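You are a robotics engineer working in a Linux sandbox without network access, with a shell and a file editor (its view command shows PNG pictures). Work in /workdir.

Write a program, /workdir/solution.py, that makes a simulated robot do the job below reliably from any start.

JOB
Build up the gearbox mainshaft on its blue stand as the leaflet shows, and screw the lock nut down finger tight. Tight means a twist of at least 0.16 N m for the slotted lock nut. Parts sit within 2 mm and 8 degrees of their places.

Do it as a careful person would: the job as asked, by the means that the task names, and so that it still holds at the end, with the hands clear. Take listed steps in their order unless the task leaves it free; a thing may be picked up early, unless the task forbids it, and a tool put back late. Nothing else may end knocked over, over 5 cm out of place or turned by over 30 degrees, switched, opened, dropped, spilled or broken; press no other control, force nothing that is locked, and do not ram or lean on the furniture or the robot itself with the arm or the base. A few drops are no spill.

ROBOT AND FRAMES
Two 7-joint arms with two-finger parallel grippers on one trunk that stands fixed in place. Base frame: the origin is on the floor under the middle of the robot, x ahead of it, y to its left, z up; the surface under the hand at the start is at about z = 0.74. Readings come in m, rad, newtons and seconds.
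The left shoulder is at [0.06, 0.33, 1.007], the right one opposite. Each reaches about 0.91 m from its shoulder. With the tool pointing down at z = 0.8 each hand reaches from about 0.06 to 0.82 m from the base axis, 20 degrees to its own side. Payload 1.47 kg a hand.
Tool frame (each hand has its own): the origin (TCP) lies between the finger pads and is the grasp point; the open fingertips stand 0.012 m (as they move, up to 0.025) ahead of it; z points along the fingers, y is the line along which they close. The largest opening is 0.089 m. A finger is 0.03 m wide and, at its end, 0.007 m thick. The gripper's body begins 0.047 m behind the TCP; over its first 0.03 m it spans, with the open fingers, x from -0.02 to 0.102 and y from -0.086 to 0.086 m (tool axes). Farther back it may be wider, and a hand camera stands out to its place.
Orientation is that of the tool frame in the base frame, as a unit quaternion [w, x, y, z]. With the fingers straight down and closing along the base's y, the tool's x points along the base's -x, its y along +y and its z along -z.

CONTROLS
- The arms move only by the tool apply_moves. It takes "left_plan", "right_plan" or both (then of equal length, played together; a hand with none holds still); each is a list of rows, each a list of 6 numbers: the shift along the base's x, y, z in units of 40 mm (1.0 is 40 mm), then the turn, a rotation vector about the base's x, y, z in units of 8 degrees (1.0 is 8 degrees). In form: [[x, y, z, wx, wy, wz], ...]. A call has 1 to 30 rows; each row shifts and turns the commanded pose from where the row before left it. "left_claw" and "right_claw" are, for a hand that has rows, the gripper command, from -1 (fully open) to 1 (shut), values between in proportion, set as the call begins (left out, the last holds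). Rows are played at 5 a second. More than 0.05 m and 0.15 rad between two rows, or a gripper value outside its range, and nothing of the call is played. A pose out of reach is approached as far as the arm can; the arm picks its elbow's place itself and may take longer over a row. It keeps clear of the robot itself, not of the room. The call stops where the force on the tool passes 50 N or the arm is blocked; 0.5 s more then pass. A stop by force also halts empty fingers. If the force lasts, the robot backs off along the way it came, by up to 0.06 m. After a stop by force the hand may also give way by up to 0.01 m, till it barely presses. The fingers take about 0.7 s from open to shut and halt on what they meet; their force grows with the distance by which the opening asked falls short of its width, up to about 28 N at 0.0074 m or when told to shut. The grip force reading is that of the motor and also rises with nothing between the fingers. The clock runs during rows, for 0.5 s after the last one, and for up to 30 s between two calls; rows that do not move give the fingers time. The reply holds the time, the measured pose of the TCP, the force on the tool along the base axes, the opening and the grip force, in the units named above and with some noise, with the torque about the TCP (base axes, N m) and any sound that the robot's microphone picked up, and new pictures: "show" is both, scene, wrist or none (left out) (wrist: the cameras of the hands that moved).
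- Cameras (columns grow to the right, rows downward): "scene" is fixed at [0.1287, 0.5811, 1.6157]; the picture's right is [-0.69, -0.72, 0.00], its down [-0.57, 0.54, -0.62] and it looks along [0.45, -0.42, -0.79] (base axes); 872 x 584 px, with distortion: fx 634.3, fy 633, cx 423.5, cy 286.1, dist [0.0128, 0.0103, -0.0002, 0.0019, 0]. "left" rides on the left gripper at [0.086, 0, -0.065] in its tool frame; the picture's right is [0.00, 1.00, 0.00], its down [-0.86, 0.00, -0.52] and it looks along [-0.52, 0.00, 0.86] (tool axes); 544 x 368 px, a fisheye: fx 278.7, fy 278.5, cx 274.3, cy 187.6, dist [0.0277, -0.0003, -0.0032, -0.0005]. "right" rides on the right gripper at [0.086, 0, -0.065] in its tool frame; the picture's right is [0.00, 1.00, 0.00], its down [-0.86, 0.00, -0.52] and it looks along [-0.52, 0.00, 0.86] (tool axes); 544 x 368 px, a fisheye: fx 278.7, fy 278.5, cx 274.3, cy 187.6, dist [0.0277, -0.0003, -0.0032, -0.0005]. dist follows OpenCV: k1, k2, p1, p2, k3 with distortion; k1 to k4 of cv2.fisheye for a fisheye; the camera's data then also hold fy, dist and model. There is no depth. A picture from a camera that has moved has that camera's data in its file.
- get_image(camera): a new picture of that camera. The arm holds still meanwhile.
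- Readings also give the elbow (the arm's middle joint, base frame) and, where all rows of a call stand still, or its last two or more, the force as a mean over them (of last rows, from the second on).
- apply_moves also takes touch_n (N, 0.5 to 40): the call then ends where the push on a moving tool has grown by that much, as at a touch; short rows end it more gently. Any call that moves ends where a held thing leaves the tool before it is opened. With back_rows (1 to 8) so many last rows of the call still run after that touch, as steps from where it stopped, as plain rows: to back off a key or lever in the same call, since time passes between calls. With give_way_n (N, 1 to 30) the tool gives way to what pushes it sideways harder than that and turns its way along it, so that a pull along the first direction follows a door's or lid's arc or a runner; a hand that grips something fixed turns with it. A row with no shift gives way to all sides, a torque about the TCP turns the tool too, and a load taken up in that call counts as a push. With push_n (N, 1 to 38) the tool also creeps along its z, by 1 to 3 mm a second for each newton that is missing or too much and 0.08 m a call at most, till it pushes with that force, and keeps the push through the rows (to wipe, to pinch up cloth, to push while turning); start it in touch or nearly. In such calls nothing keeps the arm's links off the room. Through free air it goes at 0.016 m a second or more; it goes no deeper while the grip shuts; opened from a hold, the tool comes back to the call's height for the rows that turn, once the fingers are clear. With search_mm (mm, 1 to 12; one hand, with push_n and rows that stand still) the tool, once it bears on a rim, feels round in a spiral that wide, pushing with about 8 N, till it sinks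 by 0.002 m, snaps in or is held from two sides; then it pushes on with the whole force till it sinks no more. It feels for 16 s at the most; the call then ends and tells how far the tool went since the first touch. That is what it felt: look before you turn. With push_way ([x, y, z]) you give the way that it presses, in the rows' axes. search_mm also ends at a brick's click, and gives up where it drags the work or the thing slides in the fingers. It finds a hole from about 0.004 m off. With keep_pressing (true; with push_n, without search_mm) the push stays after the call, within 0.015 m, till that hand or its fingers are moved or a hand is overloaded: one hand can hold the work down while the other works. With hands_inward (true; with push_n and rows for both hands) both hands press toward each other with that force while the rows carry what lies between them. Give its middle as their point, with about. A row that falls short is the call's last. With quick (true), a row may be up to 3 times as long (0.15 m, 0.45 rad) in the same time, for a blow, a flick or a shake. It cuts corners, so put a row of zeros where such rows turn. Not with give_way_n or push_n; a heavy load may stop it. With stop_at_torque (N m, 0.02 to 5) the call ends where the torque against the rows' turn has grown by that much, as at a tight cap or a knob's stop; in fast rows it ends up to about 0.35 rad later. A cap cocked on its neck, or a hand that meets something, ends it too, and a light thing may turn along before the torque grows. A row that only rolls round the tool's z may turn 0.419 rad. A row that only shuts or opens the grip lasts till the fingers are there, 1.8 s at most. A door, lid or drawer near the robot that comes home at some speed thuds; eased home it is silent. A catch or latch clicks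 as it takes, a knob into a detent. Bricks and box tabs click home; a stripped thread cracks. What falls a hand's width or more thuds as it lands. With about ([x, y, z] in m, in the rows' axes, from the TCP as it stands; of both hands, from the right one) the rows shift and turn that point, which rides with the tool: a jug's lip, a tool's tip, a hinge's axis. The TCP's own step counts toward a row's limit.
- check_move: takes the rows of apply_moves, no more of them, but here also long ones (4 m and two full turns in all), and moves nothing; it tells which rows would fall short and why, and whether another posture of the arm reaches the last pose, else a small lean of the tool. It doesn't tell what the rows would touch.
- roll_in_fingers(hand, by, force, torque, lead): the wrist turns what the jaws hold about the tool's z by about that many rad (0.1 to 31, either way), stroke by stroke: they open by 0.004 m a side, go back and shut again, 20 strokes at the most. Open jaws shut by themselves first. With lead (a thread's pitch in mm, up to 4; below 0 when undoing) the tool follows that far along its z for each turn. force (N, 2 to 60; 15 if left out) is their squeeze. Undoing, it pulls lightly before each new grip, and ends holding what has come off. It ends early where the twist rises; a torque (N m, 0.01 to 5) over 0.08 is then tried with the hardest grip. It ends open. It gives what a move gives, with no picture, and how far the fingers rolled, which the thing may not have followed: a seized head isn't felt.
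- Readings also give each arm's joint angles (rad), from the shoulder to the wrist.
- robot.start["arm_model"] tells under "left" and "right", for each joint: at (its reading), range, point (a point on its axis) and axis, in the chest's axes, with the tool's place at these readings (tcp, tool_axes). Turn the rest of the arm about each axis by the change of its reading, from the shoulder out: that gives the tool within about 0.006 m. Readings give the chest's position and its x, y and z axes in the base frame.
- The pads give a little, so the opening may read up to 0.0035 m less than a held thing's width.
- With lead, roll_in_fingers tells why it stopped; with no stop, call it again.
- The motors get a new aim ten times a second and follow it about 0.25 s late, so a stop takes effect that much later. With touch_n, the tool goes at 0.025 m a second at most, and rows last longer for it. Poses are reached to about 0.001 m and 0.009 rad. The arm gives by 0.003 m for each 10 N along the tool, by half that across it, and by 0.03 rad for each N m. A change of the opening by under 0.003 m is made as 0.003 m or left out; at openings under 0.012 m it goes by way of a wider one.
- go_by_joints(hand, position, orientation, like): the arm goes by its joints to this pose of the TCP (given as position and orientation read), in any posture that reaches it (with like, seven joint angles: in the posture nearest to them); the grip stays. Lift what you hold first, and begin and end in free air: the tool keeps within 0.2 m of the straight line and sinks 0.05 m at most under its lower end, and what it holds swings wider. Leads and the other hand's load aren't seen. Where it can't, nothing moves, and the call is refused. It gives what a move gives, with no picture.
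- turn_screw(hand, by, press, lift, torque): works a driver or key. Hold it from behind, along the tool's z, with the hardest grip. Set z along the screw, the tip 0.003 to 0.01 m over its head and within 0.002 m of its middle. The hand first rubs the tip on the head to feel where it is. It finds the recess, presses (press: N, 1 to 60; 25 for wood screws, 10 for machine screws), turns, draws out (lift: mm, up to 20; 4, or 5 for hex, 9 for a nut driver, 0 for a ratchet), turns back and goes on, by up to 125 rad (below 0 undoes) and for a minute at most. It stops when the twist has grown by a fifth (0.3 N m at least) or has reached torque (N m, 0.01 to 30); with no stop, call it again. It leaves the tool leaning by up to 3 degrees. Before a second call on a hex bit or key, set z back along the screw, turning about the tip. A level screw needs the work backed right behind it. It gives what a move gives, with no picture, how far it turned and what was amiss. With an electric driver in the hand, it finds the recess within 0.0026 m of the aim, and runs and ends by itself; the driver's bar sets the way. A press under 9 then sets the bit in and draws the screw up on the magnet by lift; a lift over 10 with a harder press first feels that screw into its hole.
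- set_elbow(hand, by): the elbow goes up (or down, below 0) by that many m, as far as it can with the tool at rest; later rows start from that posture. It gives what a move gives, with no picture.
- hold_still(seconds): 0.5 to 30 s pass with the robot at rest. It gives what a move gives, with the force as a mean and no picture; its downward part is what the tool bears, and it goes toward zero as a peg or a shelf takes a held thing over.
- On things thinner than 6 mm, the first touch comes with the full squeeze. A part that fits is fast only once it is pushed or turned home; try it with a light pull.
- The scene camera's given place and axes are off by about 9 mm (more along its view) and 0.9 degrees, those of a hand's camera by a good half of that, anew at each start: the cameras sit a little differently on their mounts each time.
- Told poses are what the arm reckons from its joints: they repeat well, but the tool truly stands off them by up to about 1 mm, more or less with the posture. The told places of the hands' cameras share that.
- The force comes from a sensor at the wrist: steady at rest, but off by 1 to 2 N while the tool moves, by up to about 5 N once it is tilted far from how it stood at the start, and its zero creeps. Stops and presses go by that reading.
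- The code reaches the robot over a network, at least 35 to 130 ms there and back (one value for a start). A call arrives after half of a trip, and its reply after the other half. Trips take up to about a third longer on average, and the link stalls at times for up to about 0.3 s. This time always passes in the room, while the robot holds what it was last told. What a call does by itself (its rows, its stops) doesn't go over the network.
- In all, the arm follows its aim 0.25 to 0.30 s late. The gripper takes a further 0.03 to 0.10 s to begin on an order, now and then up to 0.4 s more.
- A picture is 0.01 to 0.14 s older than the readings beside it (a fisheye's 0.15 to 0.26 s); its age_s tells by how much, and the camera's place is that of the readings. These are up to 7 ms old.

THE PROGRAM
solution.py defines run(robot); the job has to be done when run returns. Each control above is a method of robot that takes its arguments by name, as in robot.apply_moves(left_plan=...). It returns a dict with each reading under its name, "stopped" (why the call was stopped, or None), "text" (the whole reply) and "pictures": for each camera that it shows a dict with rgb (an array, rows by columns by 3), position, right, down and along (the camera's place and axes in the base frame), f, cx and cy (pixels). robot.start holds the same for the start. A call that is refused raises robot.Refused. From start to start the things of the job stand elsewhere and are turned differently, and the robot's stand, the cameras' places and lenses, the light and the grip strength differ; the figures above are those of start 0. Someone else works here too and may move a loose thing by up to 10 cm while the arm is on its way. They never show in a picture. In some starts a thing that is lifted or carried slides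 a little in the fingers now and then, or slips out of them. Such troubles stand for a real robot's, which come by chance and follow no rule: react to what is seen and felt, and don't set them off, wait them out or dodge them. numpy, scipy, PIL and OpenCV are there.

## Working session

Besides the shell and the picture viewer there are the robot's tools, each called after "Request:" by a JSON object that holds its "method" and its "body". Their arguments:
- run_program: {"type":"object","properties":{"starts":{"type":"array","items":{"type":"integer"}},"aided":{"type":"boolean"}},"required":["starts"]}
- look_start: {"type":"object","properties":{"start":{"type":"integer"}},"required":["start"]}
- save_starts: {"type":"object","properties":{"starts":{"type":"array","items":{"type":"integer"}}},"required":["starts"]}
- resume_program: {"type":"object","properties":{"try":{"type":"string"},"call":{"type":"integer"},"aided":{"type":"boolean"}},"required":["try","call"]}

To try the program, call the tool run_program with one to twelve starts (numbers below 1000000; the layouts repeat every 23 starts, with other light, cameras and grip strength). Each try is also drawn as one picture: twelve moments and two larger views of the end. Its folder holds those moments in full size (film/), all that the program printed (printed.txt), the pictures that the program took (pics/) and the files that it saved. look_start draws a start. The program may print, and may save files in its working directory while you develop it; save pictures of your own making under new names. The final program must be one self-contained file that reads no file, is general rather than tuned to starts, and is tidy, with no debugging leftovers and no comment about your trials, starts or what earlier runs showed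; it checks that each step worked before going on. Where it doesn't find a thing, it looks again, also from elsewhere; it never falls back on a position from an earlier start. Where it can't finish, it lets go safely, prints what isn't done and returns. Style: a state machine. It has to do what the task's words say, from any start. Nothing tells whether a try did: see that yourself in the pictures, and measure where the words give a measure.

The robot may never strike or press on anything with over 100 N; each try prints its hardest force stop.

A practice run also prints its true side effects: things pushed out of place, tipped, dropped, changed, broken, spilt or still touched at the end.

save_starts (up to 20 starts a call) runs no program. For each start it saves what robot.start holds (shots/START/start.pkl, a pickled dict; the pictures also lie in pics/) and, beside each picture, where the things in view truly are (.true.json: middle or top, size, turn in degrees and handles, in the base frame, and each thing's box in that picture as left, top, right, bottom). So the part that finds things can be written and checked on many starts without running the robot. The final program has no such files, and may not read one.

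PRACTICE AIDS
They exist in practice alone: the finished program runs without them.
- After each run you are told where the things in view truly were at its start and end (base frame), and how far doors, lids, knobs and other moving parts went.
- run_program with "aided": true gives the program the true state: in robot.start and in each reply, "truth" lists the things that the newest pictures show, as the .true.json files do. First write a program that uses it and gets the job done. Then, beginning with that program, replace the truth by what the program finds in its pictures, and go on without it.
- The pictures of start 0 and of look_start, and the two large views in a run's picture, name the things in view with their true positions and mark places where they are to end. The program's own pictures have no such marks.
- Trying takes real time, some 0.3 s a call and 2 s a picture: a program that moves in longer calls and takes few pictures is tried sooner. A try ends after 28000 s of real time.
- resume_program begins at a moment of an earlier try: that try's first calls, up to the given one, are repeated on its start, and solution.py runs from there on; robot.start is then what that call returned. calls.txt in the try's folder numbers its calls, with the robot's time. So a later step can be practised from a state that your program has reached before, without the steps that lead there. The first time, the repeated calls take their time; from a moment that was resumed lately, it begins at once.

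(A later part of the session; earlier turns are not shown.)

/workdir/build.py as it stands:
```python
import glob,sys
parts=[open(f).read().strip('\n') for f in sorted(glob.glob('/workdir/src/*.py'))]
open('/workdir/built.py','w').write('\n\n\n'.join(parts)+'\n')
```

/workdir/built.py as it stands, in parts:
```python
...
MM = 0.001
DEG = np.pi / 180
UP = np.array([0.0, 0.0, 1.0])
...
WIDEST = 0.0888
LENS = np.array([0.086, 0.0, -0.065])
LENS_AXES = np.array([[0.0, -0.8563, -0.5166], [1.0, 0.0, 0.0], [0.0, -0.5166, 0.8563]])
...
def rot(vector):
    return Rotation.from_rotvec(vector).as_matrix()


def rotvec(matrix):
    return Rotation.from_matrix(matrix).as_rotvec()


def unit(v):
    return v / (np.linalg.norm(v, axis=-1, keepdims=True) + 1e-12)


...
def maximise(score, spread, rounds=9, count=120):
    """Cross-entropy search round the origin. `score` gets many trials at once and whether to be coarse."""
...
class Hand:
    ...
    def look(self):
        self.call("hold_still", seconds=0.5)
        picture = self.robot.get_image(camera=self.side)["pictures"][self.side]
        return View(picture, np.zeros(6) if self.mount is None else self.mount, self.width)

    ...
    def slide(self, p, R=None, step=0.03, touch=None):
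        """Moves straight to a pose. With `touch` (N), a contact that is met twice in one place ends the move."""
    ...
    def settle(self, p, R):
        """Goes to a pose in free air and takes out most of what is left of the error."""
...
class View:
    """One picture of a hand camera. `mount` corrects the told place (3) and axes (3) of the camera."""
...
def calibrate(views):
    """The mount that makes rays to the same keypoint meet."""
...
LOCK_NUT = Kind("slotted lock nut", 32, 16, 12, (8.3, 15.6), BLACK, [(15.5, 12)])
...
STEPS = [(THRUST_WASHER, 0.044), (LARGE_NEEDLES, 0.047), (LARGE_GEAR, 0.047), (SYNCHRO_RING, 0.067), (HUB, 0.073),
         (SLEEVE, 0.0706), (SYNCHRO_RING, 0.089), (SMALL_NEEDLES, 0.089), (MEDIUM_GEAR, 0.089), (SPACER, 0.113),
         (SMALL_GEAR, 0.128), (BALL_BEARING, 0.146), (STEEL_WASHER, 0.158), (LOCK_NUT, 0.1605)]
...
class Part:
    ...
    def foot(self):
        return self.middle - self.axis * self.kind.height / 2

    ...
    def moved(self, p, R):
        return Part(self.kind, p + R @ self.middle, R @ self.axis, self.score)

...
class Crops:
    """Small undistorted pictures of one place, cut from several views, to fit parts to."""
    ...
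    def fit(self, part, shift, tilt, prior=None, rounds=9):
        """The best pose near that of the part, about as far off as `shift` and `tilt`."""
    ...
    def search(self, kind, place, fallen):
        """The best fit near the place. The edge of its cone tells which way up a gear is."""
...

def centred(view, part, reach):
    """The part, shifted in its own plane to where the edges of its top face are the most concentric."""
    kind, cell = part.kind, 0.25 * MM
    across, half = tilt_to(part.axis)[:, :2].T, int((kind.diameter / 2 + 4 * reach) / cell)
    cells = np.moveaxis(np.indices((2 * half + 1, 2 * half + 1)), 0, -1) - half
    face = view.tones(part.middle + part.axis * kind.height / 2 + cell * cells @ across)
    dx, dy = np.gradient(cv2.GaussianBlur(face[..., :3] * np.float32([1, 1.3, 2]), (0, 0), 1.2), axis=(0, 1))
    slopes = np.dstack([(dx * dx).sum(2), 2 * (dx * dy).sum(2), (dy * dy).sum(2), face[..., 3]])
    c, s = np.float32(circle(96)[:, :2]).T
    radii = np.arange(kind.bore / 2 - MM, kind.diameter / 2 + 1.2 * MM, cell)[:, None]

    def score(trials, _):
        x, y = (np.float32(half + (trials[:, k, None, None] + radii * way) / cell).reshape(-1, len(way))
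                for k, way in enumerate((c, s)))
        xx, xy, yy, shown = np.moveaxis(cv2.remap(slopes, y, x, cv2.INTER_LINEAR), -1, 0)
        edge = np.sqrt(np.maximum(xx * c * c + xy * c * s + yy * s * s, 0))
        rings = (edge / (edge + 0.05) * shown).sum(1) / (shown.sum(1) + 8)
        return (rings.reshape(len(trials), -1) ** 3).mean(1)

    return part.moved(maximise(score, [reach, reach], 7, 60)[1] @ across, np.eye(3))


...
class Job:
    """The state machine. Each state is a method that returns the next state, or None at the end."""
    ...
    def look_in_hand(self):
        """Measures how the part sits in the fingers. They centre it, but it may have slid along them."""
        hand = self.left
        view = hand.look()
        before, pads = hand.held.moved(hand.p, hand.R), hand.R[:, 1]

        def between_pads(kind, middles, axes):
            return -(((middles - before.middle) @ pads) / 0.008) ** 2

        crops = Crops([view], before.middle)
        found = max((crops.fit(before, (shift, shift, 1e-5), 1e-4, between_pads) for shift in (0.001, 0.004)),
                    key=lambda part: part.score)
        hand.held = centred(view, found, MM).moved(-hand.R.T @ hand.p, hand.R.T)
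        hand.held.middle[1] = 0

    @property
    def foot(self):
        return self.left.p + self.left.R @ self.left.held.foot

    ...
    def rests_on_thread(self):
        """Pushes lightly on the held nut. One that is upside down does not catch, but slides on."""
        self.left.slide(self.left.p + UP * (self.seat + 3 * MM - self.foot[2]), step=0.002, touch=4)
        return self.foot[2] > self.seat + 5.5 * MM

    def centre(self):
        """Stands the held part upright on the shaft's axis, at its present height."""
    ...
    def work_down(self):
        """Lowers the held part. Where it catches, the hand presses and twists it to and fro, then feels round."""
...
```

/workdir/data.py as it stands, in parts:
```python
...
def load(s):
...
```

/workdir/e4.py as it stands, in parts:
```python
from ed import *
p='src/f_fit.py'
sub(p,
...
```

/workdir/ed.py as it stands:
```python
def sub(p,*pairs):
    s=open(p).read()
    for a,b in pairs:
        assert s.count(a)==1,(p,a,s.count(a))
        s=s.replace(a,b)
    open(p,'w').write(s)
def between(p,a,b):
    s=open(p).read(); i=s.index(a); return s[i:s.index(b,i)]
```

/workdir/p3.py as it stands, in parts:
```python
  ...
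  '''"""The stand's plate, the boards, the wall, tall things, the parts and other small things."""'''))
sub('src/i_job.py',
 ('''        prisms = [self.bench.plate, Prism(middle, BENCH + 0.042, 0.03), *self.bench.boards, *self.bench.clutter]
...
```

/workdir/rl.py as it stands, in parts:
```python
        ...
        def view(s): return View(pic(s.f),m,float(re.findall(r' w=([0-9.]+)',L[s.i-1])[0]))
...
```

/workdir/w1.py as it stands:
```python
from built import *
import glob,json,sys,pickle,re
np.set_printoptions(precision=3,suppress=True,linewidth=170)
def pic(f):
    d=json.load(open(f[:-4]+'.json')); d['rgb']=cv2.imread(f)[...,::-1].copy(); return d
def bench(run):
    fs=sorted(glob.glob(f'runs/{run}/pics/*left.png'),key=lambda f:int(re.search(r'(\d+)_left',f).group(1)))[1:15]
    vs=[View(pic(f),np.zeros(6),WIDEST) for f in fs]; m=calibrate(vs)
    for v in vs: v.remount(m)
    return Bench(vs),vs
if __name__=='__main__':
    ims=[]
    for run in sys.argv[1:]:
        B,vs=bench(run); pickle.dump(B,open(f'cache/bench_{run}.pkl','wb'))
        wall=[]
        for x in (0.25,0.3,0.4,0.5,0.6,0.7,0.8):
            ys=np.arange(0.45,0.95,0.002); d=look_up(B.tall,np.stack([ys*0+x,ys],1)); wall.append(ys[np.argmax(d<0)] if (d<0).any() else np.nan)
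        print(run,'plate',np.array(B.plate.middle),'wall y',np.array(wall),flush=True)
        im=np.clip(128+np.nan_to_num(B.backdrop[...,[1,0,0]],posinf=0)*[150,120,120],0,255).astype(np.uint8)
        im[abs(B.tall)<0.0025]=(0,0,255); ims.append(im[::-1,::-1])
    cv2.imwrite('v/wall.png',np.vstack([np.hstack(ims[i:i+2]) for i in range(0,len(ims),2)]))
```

View /workdir/v/m.jpg

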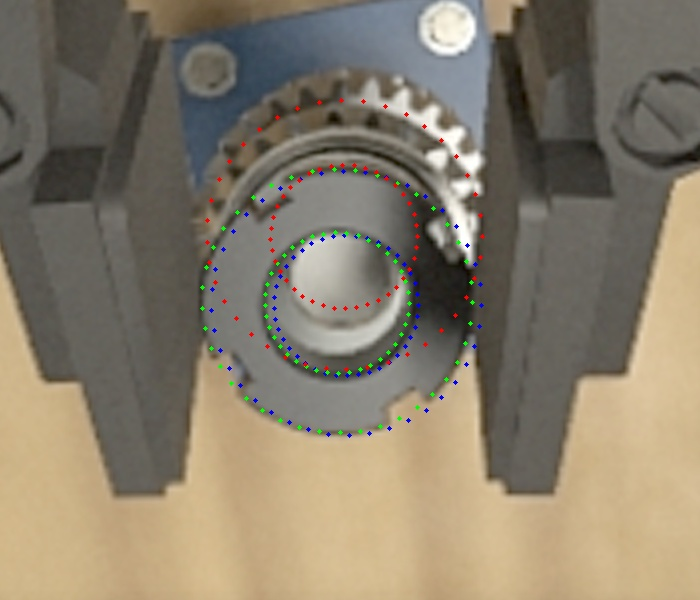

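```bash
cd /workdir && cat > /tmp/e.py <<'E'
from ed import sub
sub('src/f_fit.py',
('''    """The part, shifted in its own plane to where the edges of its top face are the most concentric."""''',
 '''    """The part, shifted in its own plane to where the edges of its top face are the most concentric, and so scored."""'''),
('''    return part.moved(maximise(score, [reach, reach], 7, 60)[1] @ across, np.eye(3))''',
 '''    value, shift = maximise(score, [reach, reach], 7, 60)
    return Part(kind, part.middle + shift @ across, part.axis, value)'''))
E
PYTHONPATH=. python3 /tmp/e.py && python3 build.py && cat > w8.py <<'E'
import glob,re,json,sys,os,pickle,numpy as np,cv2
cv2.setNumThreads(1)
from built import *
from w1 import pic
out=[]
for d in (sorted(glob.glob('runs/056_*'))+sorted(glob.glob('runs/047_*'))+sorted(glob.glob('runs/043_*')))[int(sys.argv[1])::2]:
    fs=sorted(glob.glob(f'{d}/pics/*left.png'),key=lambda f:int(re.search(r'(\d+)_left',f).group(1)))
    P=[]
    for f in fs:
        j=json.load(open(f[:-4]+'.json')); R=rot(rotvec(np.array([j['right'],j['down'],j['along']]).T))@LENS_AXES.T; P.append((np.array(j['position'])-R@LENS,R))
    g=next(i for i in range(13,len(fs)) if P[i][0][2]<0.965); y=0.077+0.05*round((P[g][0][1]-0.012-0.077)/0.05)
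    at=[i>g and np.hypot(P[i][0][0]-.64,P[i][0][1]-y)<0.03 and 0.925<P[i][0][2]<0.985 for i in range(len(fs))]
    for i in range(g+1,len(fs)):
        if not at[i]: break
        at[i]=False
    first=[i for i in range(len(fs)) if at[i] and not at[i-1]]
    if len(first)!=14: print(d,'skipped',len(first),flush=True); continue
    m=calibrate([View(pic(f),np.zeros(6),WIDEST) for f in fs[1:15]])
    for (kind,_),i in zip(STEPS,first):
        v=View(pic(fs[i]),m,kind.diameter); before=Part(kind,np.array([0.640,y,0.9285+kind.height/2]),UP); pads=P[i][1][:,1]
        pr=lambda k,mi,a:-(((mi-before.middle)@pads)/0.008)**2
        crops=Crops([v],before.middle); c=[]
        for s in (0.001,0.004):
            f=crops.fit(before,(s,s,1e-5),1e-4,pr); h=centred(v,f,MM); c.append(((h.middle-before.middle)[:2]*1e3,f.score,h.score))
        h=centred(v,before,MM); c.append(((h.middle-before.middle)[:2]*1e3,0,h.score))
        out.append((fs[i],kind.name,m,y,c))
    pickle.dump(out,open(f'cache/inhand{sys.argv[1]}.pkl','wb'))
E
export OMP_NUM_THREADS=1 OPENBLAS_NUM_THREADS=1; (timeout 420 python3 w8.py 0 & timeout 420 python3 w8.py 1; wait); python3 - <<'E'
import pickle,numpy as np
np.set_printoptions(precision=1,suppress=True)
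D=pickle.load(open('cache/inhand0.pkl','rb'))+pickle.load(open('cache/inhand1.pkl','rb')); print(len(D))
for f,k,m,y,c in D:
    if np.linalg.norm(c[0][0]-c[1][0])>1.0 or np.linalg.norm(c[0][0])>3: print(f[5:].replace('/pics/',' '),k,' | '.join(f'{a} {s:.3f} {t:.4f}' for a,s,t in c))
for k in dict.fromkeys(d[1] for d in D): print(k,np.round(np.percentile([d[4][0][2] for d in D if d[1]==k],[0,10,50,100]),3).tolist())
E
```

```text
runs/056_start342 skipped 15
runs/056_start346 skipped 15
runs/047_start324 skipped 15
runs/047_start333 skipped 13
runs/047_start334 skipped 16
runs/043_start314 skipped 10
runs/043_start315 skipped 16
runs/043_start317 skipped 15
runs/043_start319 skipped 15
364
056_start340 683_left.png steel washer [-0.5  4. ] 0.313 0.1081 | [-0.4  4. ] 0.315 0.1081 | [-0.4  4. ] 0.000 0.1051
056_start340 727_left.png slotted lock nut [0.  4.1] 0.217 0.1325 | [-0.1  4. ] 0.220 0.1325 | [-0.1  3.9] 0.000 0.1293
056_start344 312_left.png splined hub [0.4 3.1] 0.243 0.0486 | [0.3 3.1] 0.264 0.0486 | [0.3 3.1] 0.000 0.0486
047_start327 537_left.png small needle bearing [-1.   3.6] 0.190 0.2511 | [-1.   3.7] 0.206 0.2514 | [-1.   3.4] 0.000 0.2473
047_start331 554_left.png small needle bearing [-2.7  4.4] 0.260 0.3018 | [-2.7  4.4] 0.261 0.3016 | [-1.5  3.3] 0.000 0.2922
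047_start331 829_left.png slotted lock nut [-0.5  3.7] 0.210 0.1329 | [-0.3  3.7] 0.232 0.1330 | [-0.4  3.3] 0.000 0.1315
043_start313 240_left.png large needle bearing [2.2 1.6] 0.166 0.1767 | [1.  1.9] 0.180 0.1766 | [1.  1.9] 0.000 0.1767
043_start313 284_left.png large gear [1.  3.3] 0.175 0.0660 | [1.1 3.3] 0.191 0.0661 | [1.1 3.3] 0.000 0.0661
043_start313 333_left.png brass synchro ring [1.  3.5] 0.409 0.2033 | [1.  3.5] 0.408 0.2034 | [0.9 3.6] 0.000 0.2029
043_start313 468_left.png brass synchro ring [0.6 3. ] 0.427 0.1963 | [0.6 3. ] 0.423 0.1966 | [0.6 2.9] 0.000 0.1966
043_start313 548_left.png medium gear [0.6 3.3] 0.299 0.0444 | [0.7 3.3] 0.297 0.0444 | [0.7 3.4] 0.000 0.0445
043_start313 801_left.png slotted lock nut [0.6 3.2] 0.118 0.0915 | [0.5 3.2] 0.125 0.0916 | [0.4 3. ] 0.000 0.0899
043_start321 442_left.png small needle bearing [-1.7  3.4] 0.164 0.2837 | [-1.7  3.3] 0.163 0.2836 | [-0.7  1.6] 0.000 0.2811
056_start336 597_left.png small needle bearing [-0.7  0. ] 0.154 0.2955 | [0.9 3.2] 0.200 0.2990 | [-0.6  0.1] 0.000 0.2959
047_start326 451_left.png small needle bearing [-1.8  3.3] 0.259 0.2736 | [-1.9  3.2] 0.272 0.2715 | [-1.8  3.2] 0.000 0.2729
043_start320 517_left.png small needle bearing [1.  3.9] 0.166 0.3136 | [0.6 3.8] 0.183 0.3106 | [0.5 3.8] 0.000 0.3071
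043_start320 876_left.png slotted lock nut [0.3 1.4] 0.199 0.1016 | [0.3 9.1] 0.197 0.1346 | [0.3 1.4] 0.000 0.1015
bronze thrust washer [0.108, 0.113, 0.124, 0.148]
large needle bearing [0.155, 0.16, 0.174, 0.21]
large gear [0.051, 0.06, 0.068, 0.087]
brass synchro ring [0.157, 0.167, 0.188, 0.235]
splined hub [0.046, 0.047, 0.053, 0.063]
grooved sleeve [0.088, 0.097, 0.126, 0.171]
small needle bearing [0.242, 0.254, 0.266, 0.314]
medium gear [0.04, 0.044, 0.051, 0.062]
black spacer [0.097, 0.103, 0.125, 0.152]
small gear [0.042, 0.051, 0.06, 0.069]
ball bearing [0.103, 0.123, 0.13, 0.187]
steel washer [0.071, 0.078, 0.092, 0.115]
slotted lock nut [0.08, 0.091, 0.106, 0.133]
```

```bash
cd /workdir && cp src_bak4/f_fit.py src/f_fit.py && python3 build.py && cat > w9.py <<'E'
import sys,pickle,numpy as np,cv2
cv2.setNumThreads(1)
from built import *
from w1 import pic
D=pickle.load(open(f'cache/inhand{sys.argv[1]}.pkl','rb')); K={k.name:k for k,_ in STEPS}; out=[]
for n,(f,k,m,y,c) in enumerate(D):
    kind=K[k]; v=View(pic(f),m,kind.diameter); R=v.told_R@LENS_AXES.T; pads=R[:,1]; along=unit(np.cross(pads,UP))
    true=np.array([0.640,y,0.9285+kind.height/2])+[*c[0][0]*MM,0]
    for d in ((-6,-3,3,6) if 'nut' in k else ((-6,3),(-3,6),(-4.5,4.5))[n%3]):
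        before=Part(kind,true+d*MM*along,UP); pr=lambda k,mi,a:-(((mi-before.middle)@pads)/0.008)**2
        crops=Crops([v],before.middle); a,b=(crops.fit(before,(s,s,1e-5),1e-4,pr) for s in (0.001,0.004))
        out.append((k,d,[((p.middle-true)@along*1e3,(p.middle-before.middle)@along*1e3,p.score) for p in (a,b)]))
pickle.dump(out,open(f'cache/slide{sys.argv[1]}.pkl','wb'))
E
export OMP_NUM_THREADS=1 OPENBLAS_NUM_THREADS=1; (timeout 300 python3 w9.py 0 & timeout 300 python3 w9.py 1; wait); python3 - <<'E'
import pickle,numpy as np,collections
D=pickle.load(open('cache/slide0.pkl','rb'))+pickle.load(open('cache/slide1.pkl','rb')); print(len(D))
for h in (0,.004,.008,.012,.016,.02,1):
    bad=collections.Counter(); 
    for k,d,(a,b) in D:
        p=b if b[2]-h*abs(b[0]-a[0])>a[2] else a
        if abs(p[0])>2.5: bad[abs(d)]+=1; bad[k[-10:]]+=1
    print(h,dict(bad))
print(collections.Counter(abs(d) for _,d,_ in D))
for k,d,(a,b) in D:
    if abs(b[0])>2.5 and abs(a[0])<2.5 and b[2]>a[2]: print('far wrong',k,d,np.round(a,3),np.round(b,3))
E
```

```text
780
0 {6: 6, 'd lock nut': 6, 4.5: 2, 'nchro ring': 1, 'le bearing': 5, 3: 4}
0.004 {6: 6, 'd lock nut': 5, 4.5: 2, 'nchro ring': 1, 'le bearing': 5, 3: 3}
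0.008 {6: 16, 'd lock nut': 13, 4.5: 3, 'nchro ring': 1, 'le bearing': 7, 3: 4, 'edium gear': 1, 'ack spacer': 1}
0.012 {6: 25, 'd lock nut': 20, 'le bearing': 10, 4.5: 5, 'nchro ring': 1, 3: 4, 'edium gear': 1, 'ved sleeve': 1, 'ack spacer': 1}
0.016 {6: 38, 'le bearing': 14, 'd lock nut': 21, 'large gear': 7, 4.5: 8, 'nchro ring': 1, 3: 4, 'edium gear': 1, 'ack spacer': 5, 'ved sleeve': 1}
0.02 {6: 47, 'le bearing': 15, 'd lock nut': 26, 'large gear': 12, 'ved sleeve': 2, 3: 6, 4.5: 12, 'nchro ring': 1, 'ack spacer': 8, 'edium gear': 1}
1 {6: 119, 'le bearing': 26, 'nchro ring': 7, 'ack spacer': 20, 4.5: 42, 'll bearing': 23, 'eel washer': 24, 'd lock nut': 29, 'large gear': 22, 'ved sleeve': 9, 'small gear': 5, 3: 6, 'edium gear': 2}
Counter({6: 277, 3: 277, 4.5: 226})
far wrong brass synchro ring 4.5 [ 0.246 -4.254  0.229] [-2.506 -7.006  0.365]
far wrong small needle bearing 3 [ 0.688 -2.312  0.011] [-2.656 -5.656  0.198]
far wrong small needle bearing 6 [ 1.513 -4.487 -0.005] [-3.499 -9.499  0.182]
far wrong slotted lock nut -6 [-0.345  5.655  0.19 ] [3.269 9.269 0.193]
far wrong slotted lock nut -3 [-0.37   2.63   0.191] [3.145 6.145 0.193]
```

```bash
cd /workdir && cat > /tmp/e.py <<'E'
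from ed import sub
sub('src/i_job.py',
('''        view = hand.look()
        before, pads = hand.held.moved(hand.p, hand.R), hand.R[:, 1]

        def between_pads(kind, middles, axes):
            return -(((middles - before.middle) @ pads) / 0.008) ** 2

        crops = Crops([view], before.middle)
        found = max((crops.fit(before, (shift, shift, 1e-5), 1e-4, between_pads) for shift in (0.001, 0.004)),
                    key=lambda part: part.score)
        hand.held = centred(view, found, MM).moved(-hand.R.T @ hand.p, hand.R.T)
''','''        view = hand.look()
        p, R = hand.p, hand.R
        before = hand.held.moved(p, R)
        found = fit_between_pads([view], before, R[:, 1])
        if np.linalg.norm(found.middle - before.middle) > 2.5 * MM and before.foot[2] > self.tip[2] + 2 * MM:
            # The stack below can pass for the part, so a slide has to show against a second background as well.
            hand.slide(p + [-0.03, 0, 0.015], step=0.015)
            aside = hand.look()
            aside.p, aside.R = view.p, view.R
            hand.slide(p, R, step=0.015)
            found = fit_between_pads([view, aside], before, R[:, 1])
        hand.held = centred(view, found, MM).moved(-R.T @ p, R.T)
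'''))
sub('src/f_fit.py',
('''def centred(view, part, reach):''','''def fit_between_pads(views, part, pads):
    """The best fit of a held part, which can shift along the pads but hardly across them."""
    def between(kind, middles, axes):
        return -(((middles - part.middle) @ pads) / 0.008) ** 2

    crops = Crops(views, part.middle)
    return max((crops.fit(part, (shift, shift, 1e-5), 1e-4, between) for shift in (0.001, 0.004)),
               key=lambda fit: fit.score)


def centred(view, part, reach):'''))
E
PYTHONPATH=. python3 /tmp/e.py && python3 build.py && diff built_047.py built.py; awk 'length>120' built.py | wc -l; cat > solution.py <<'E'
import sys; sys.path.insert(0,'/workdir')
import built
from built import *
np.set_printoptions(precision=4,suppress=True)
def run(robot):
    j=Job(robot); h=j.left; h.mount=np.array([-0.0033,0.0025,-0.0016,0.0094,0.0004,0.0007])
    j.tip=np.array([.640,.127,.9165]); j.heading=-100*DEG; j.step=13; j.feel_error=0.0; j.threaded=True
    f=built.fit_between_pads
    def g(views,part,pads):
        r=f(views,part,pads); print('fit',len(views),(r.middle-part.middle)*1e3,round(r.score,3)); return r
    built.fit_between_pads=g
    h.held=Part(LOCK_NUT,j.tip+0.018*UP,UP).moved(-h.R.T@h.p,h.R.T); good=h.held; p,R=h.p,h.R
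    truth=lambda:[t['centre'] for t in robot.get_image(camera='left')['truth'] if 'nut' in t['name']]
    print('true',truth())
    for d in (0,0,6,-6,4,-4,0):
        h.settle(p,R); h.held=good.moved(R.T@unit(np.cross(R[:,1],UP))*d*MM,np.eye(3)); print('told off by',d)
        j.centre(); print('   true',truth())
    print(j.work_down(),j.rests_on_thread(),truth())
E
```

```text
794a795,804
> def fit_between_pads(views, part, pads):
>     """The best fit of a held part, which can shift along the pads but hardly across them."""
>     def between(kind, middles, axes):
>         return -(((middles - part.middle) @ pads) / 0.008) ** 2
> 
>     crops = Crops(views, part.middle)
>     return max((crops.fit(part, (shift, shift, 1e-5), 1e-4, between) for shift in (0.001, 0.004)),
>                key=lambda fit: fit.score)
> 
> 
1427,1435c1437,1447
<         before, pads = hand.held.moved(hand.p, hand.R), hand.R[:, 1]
< 
<         def between_pads(kind, middles, axes):
<             return -(((middles - before.middle) @ pads) / 0.008) ** 2
< 
<         crops = Crops([view], before.middle)
<         found = max((crops.fit(before, (shift, shift, 1e-5), 1e-4, between_pads) for shift in (0.001, 0.004)),
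<                     key=lambda part: part.score)
<         hand.held = centred(view, found, MM).moved(-hand.R.T @ hand.p, hand.R.T)
---
>         p, R = hand.p, hand.R
>         before = hand.held.moved(p, R)
>         found = fit_between_pads([view], before, R[:, 1])
>         if np.linalg.norm(found.middle - before.middle) > 2.5 * MM and before.foot[2] > self.tip[2] + 2 * MM:
>             # The stack below can pass for the part, so a slide has to show against a second background as well.
>             hand.slide(p + [-0.03, 0, 0.015], step=0.015)
>             aside = hand.look()
>             aside.p, aside.R = view.p, view.R
>             hand.slide(p, R, step=0.015)
>             found = fit_between_pads([view, aside], before, R[:, 1])
>         hand.held = centred(view, found, MM).moved(-R.T @ p, R.T)
0
```

Request:
{"method": "resume_program", "body": {"try": "056_start346", "call": 689, "aided": true}}

```text
start 346: the program ran to its end; ended at 990 s after 79 calls; force stops 0; side effects: ms nut is still touched; picture: runs/058_start346/film.png
truly, at the start (base frame, m): bronze thrust washer middle [0.609, -0.153, 0.759], turned -99.0 degrees; large needle bearing middle [0.582, 0.005, 0.757], turned 49.0 degrees; large gear middle [0.56, 0.412, 0.761], turned -24.0 degrees; brass synchro ring middle [0.706, -0.078, 0.761], turned -99.0 degrees; splined hub middle [0.526, 0.162, 0.748], turned -155.0 degrees; grooved sleeve middle [0.466, 0.313, 0.758], turned 26.0 degrees; brass synchro ring middle [0.691, -0.167, 0.761], turned -99.0 degrees; small needle bearing middle [0.752, 0.109, 0.752], turned -143.0 degrees; medium gear middle [0.588, 0.282, 0.76], turned 49.0 degrees; black spacer middle [0.711, 0.048, 0.747], turned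 -92.0 degrees; small gear middle [0.859, 0.371, 0.749], turned -23.0 degrees; ball bearing middle [0.545, 0.074, 0.746], turned -122.0 degrees; steel washer middle [0.476, -0.131, 0.759], turned -99.0 degrees; slotted lock nut middle [0.624, 0.193, 0.751], turned 17.0 degrees; parts board middle [0.592, -0.105, 0.751], turned -99.0 degrees
truly, at the end (base frame, m): large gear middle [0.64, 0.127, 0.8], turned -9.0 degrees; grooved sleeve middle [0.64, 0.127, 0.821], turned 11.0 degrees; brass synchro ring middle [0.64, 0.127, 0.832], turned -115.0 degrees; medium gear middle [0.64, 0.127, 0.841], turned 46.0 degrees; black spacer middle [0.64, 0.127, 0.86], turned 110.0 degrees; small gear middle [0.64, 0.127, 0.877], turned -62.0 degrees; ball bearing middle [0.64, 0.127, 0.892], turned -144.0 degrees; steel washer middle [0.64, 0.128, 0.899], turned -47.0 degrees; slotted lock nut middle [0.64, 0.127, 0.916], turned -67.0 degrees; leaflet middle [0.887, 0.109, 0.873], turned -89.0 degrees; parts board middle [0.611, 0.345, 0.751], turned -84.0 degrees; parts board middle [0.592, -0.105, 0.751], turned -99.0 degrees
true [[0.64, 0.128, 0.936]]
told off by 0
fit 1 [1.5426 6.573  0.0166] 0.192
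fit 2 [-0.0127 -0.3463  0.0059] 0.187
   true [[0.64, 0.127, 0.936]]
told off by 0
fit 1 [ 1.5358  6.5897 -0.0163] 0.208
fit 2 [-0.2324 -0.4204 -0.0109] 0.207
   true [[0.64, 0.127, 0.935]]
told off by 6
fit 1 [ 0.2665  0.8686 -0.0285] 0.182
   true [[0.639, 0.118, 0.936]]
told off by -6
fit 1 [ 0.5858  5.5365 -0.0031] 0.176
fit 2 [ 0.5369  5.5381 -0.024 ] 0.198
   true [[0.64, 0.127, 0.936]]
told off by 4
fit 1 [ 0.7338  2.9278 -0.0091] 0.185
fit 2 [-1.4306 -4.0934 -0.0123] 0.196
   true [[0.64, 0.127, 0.936]]
told off by -4
fit 1 [ 0.593   3.5435 -0.008 ] 0.165
fit 2 [-0.0335  3.7152  0.0027] 0.2
   true [[0.641, 0.127, 0.935]]
told off by 0
fit 1 [2.0917 6.9008 0.0022] 0.205
fit 2 [-0.7698 -0.1655  0.0094] 0.197
   true [[0.64, 0.127, 0.937]]
True True [[0.64, 0.127, 0.916]]
```

```bash
cd /workdir && cp built_047.py solution.py
```

```text
(no output)
```

```bash
cd /workdir && cat > /tmp/e.py <<'E'
from ed import sub
sub('src/i_job.py',
('''        if np.linalg.norm(found.middle - before.middle) > 2.5 * MM and before.foot[2] > self.tip[2] + 2 * MM:
            # The stack below can pass for the part, so a slide has to show against a second background as well.
''','''        doubtful = self.kind is LOCK_NUT or np.linalg.norm(found.middle - before.middle) > 2.5 * MM
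        if doubtful and before.foot[2] > self.tip[2] + 2 * MM:
            # The rings of the stack below can pass for the part, so it is also seen against another background.
'''))
E
PYTHONPATH=. python3 /tmp/e.py && python3 build.py && awk 'length>120' built.py | wc -l && python3 unused.py; cp built.py built_059.py && cp built.py solution.py && python3 -c "import solution" && grep -n -A20 "def look_in_hand" solution.py
```

```text
0
arg between kind
arg between axes
1433:    def look_in_hand(self):
1434-        """Measures how the part sits in the fingers. They centre it, but it may have slid along them."""
1435-        hand = self.left
1436-        view = hand.look()
1437-        p, R = hand.p, hand.R
1438-        before = hand.held.moved(p, R)
1439-        found = fit_between_pads([view], before, R[:, 1])
1440-        doubtful = self.kind is LOCK_NUT or np.linalg.norm(found.middle - before.middle) > 2.5 * MM
1441-        if doubtful and before.foot[2] > self.tip[2] + 2 * MM:
1442-            # The rings of the stack below can pass for the part, so it is also seen against another background.
1443-            hand.slide(p + [-0.03, 0, 0.015], step=0.015)
1444-            aside = hand.look()
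1445-            aside.p, aside.R = view.p, view.R
1446-            hand.slide(p, R, step=0.015)
1447-            found = fit_between_pads([view, aside], before, R[:, 1])
1448-        hand.held = centred(view, found, MM).moved(-R.T @ p, R.T)
1449-        hand.held.middle[1] = 0
1450-
1451-    @property
1452-    def foot(self):
1453-        return self.left.p + self.left.R @ self.left.held.foot
```

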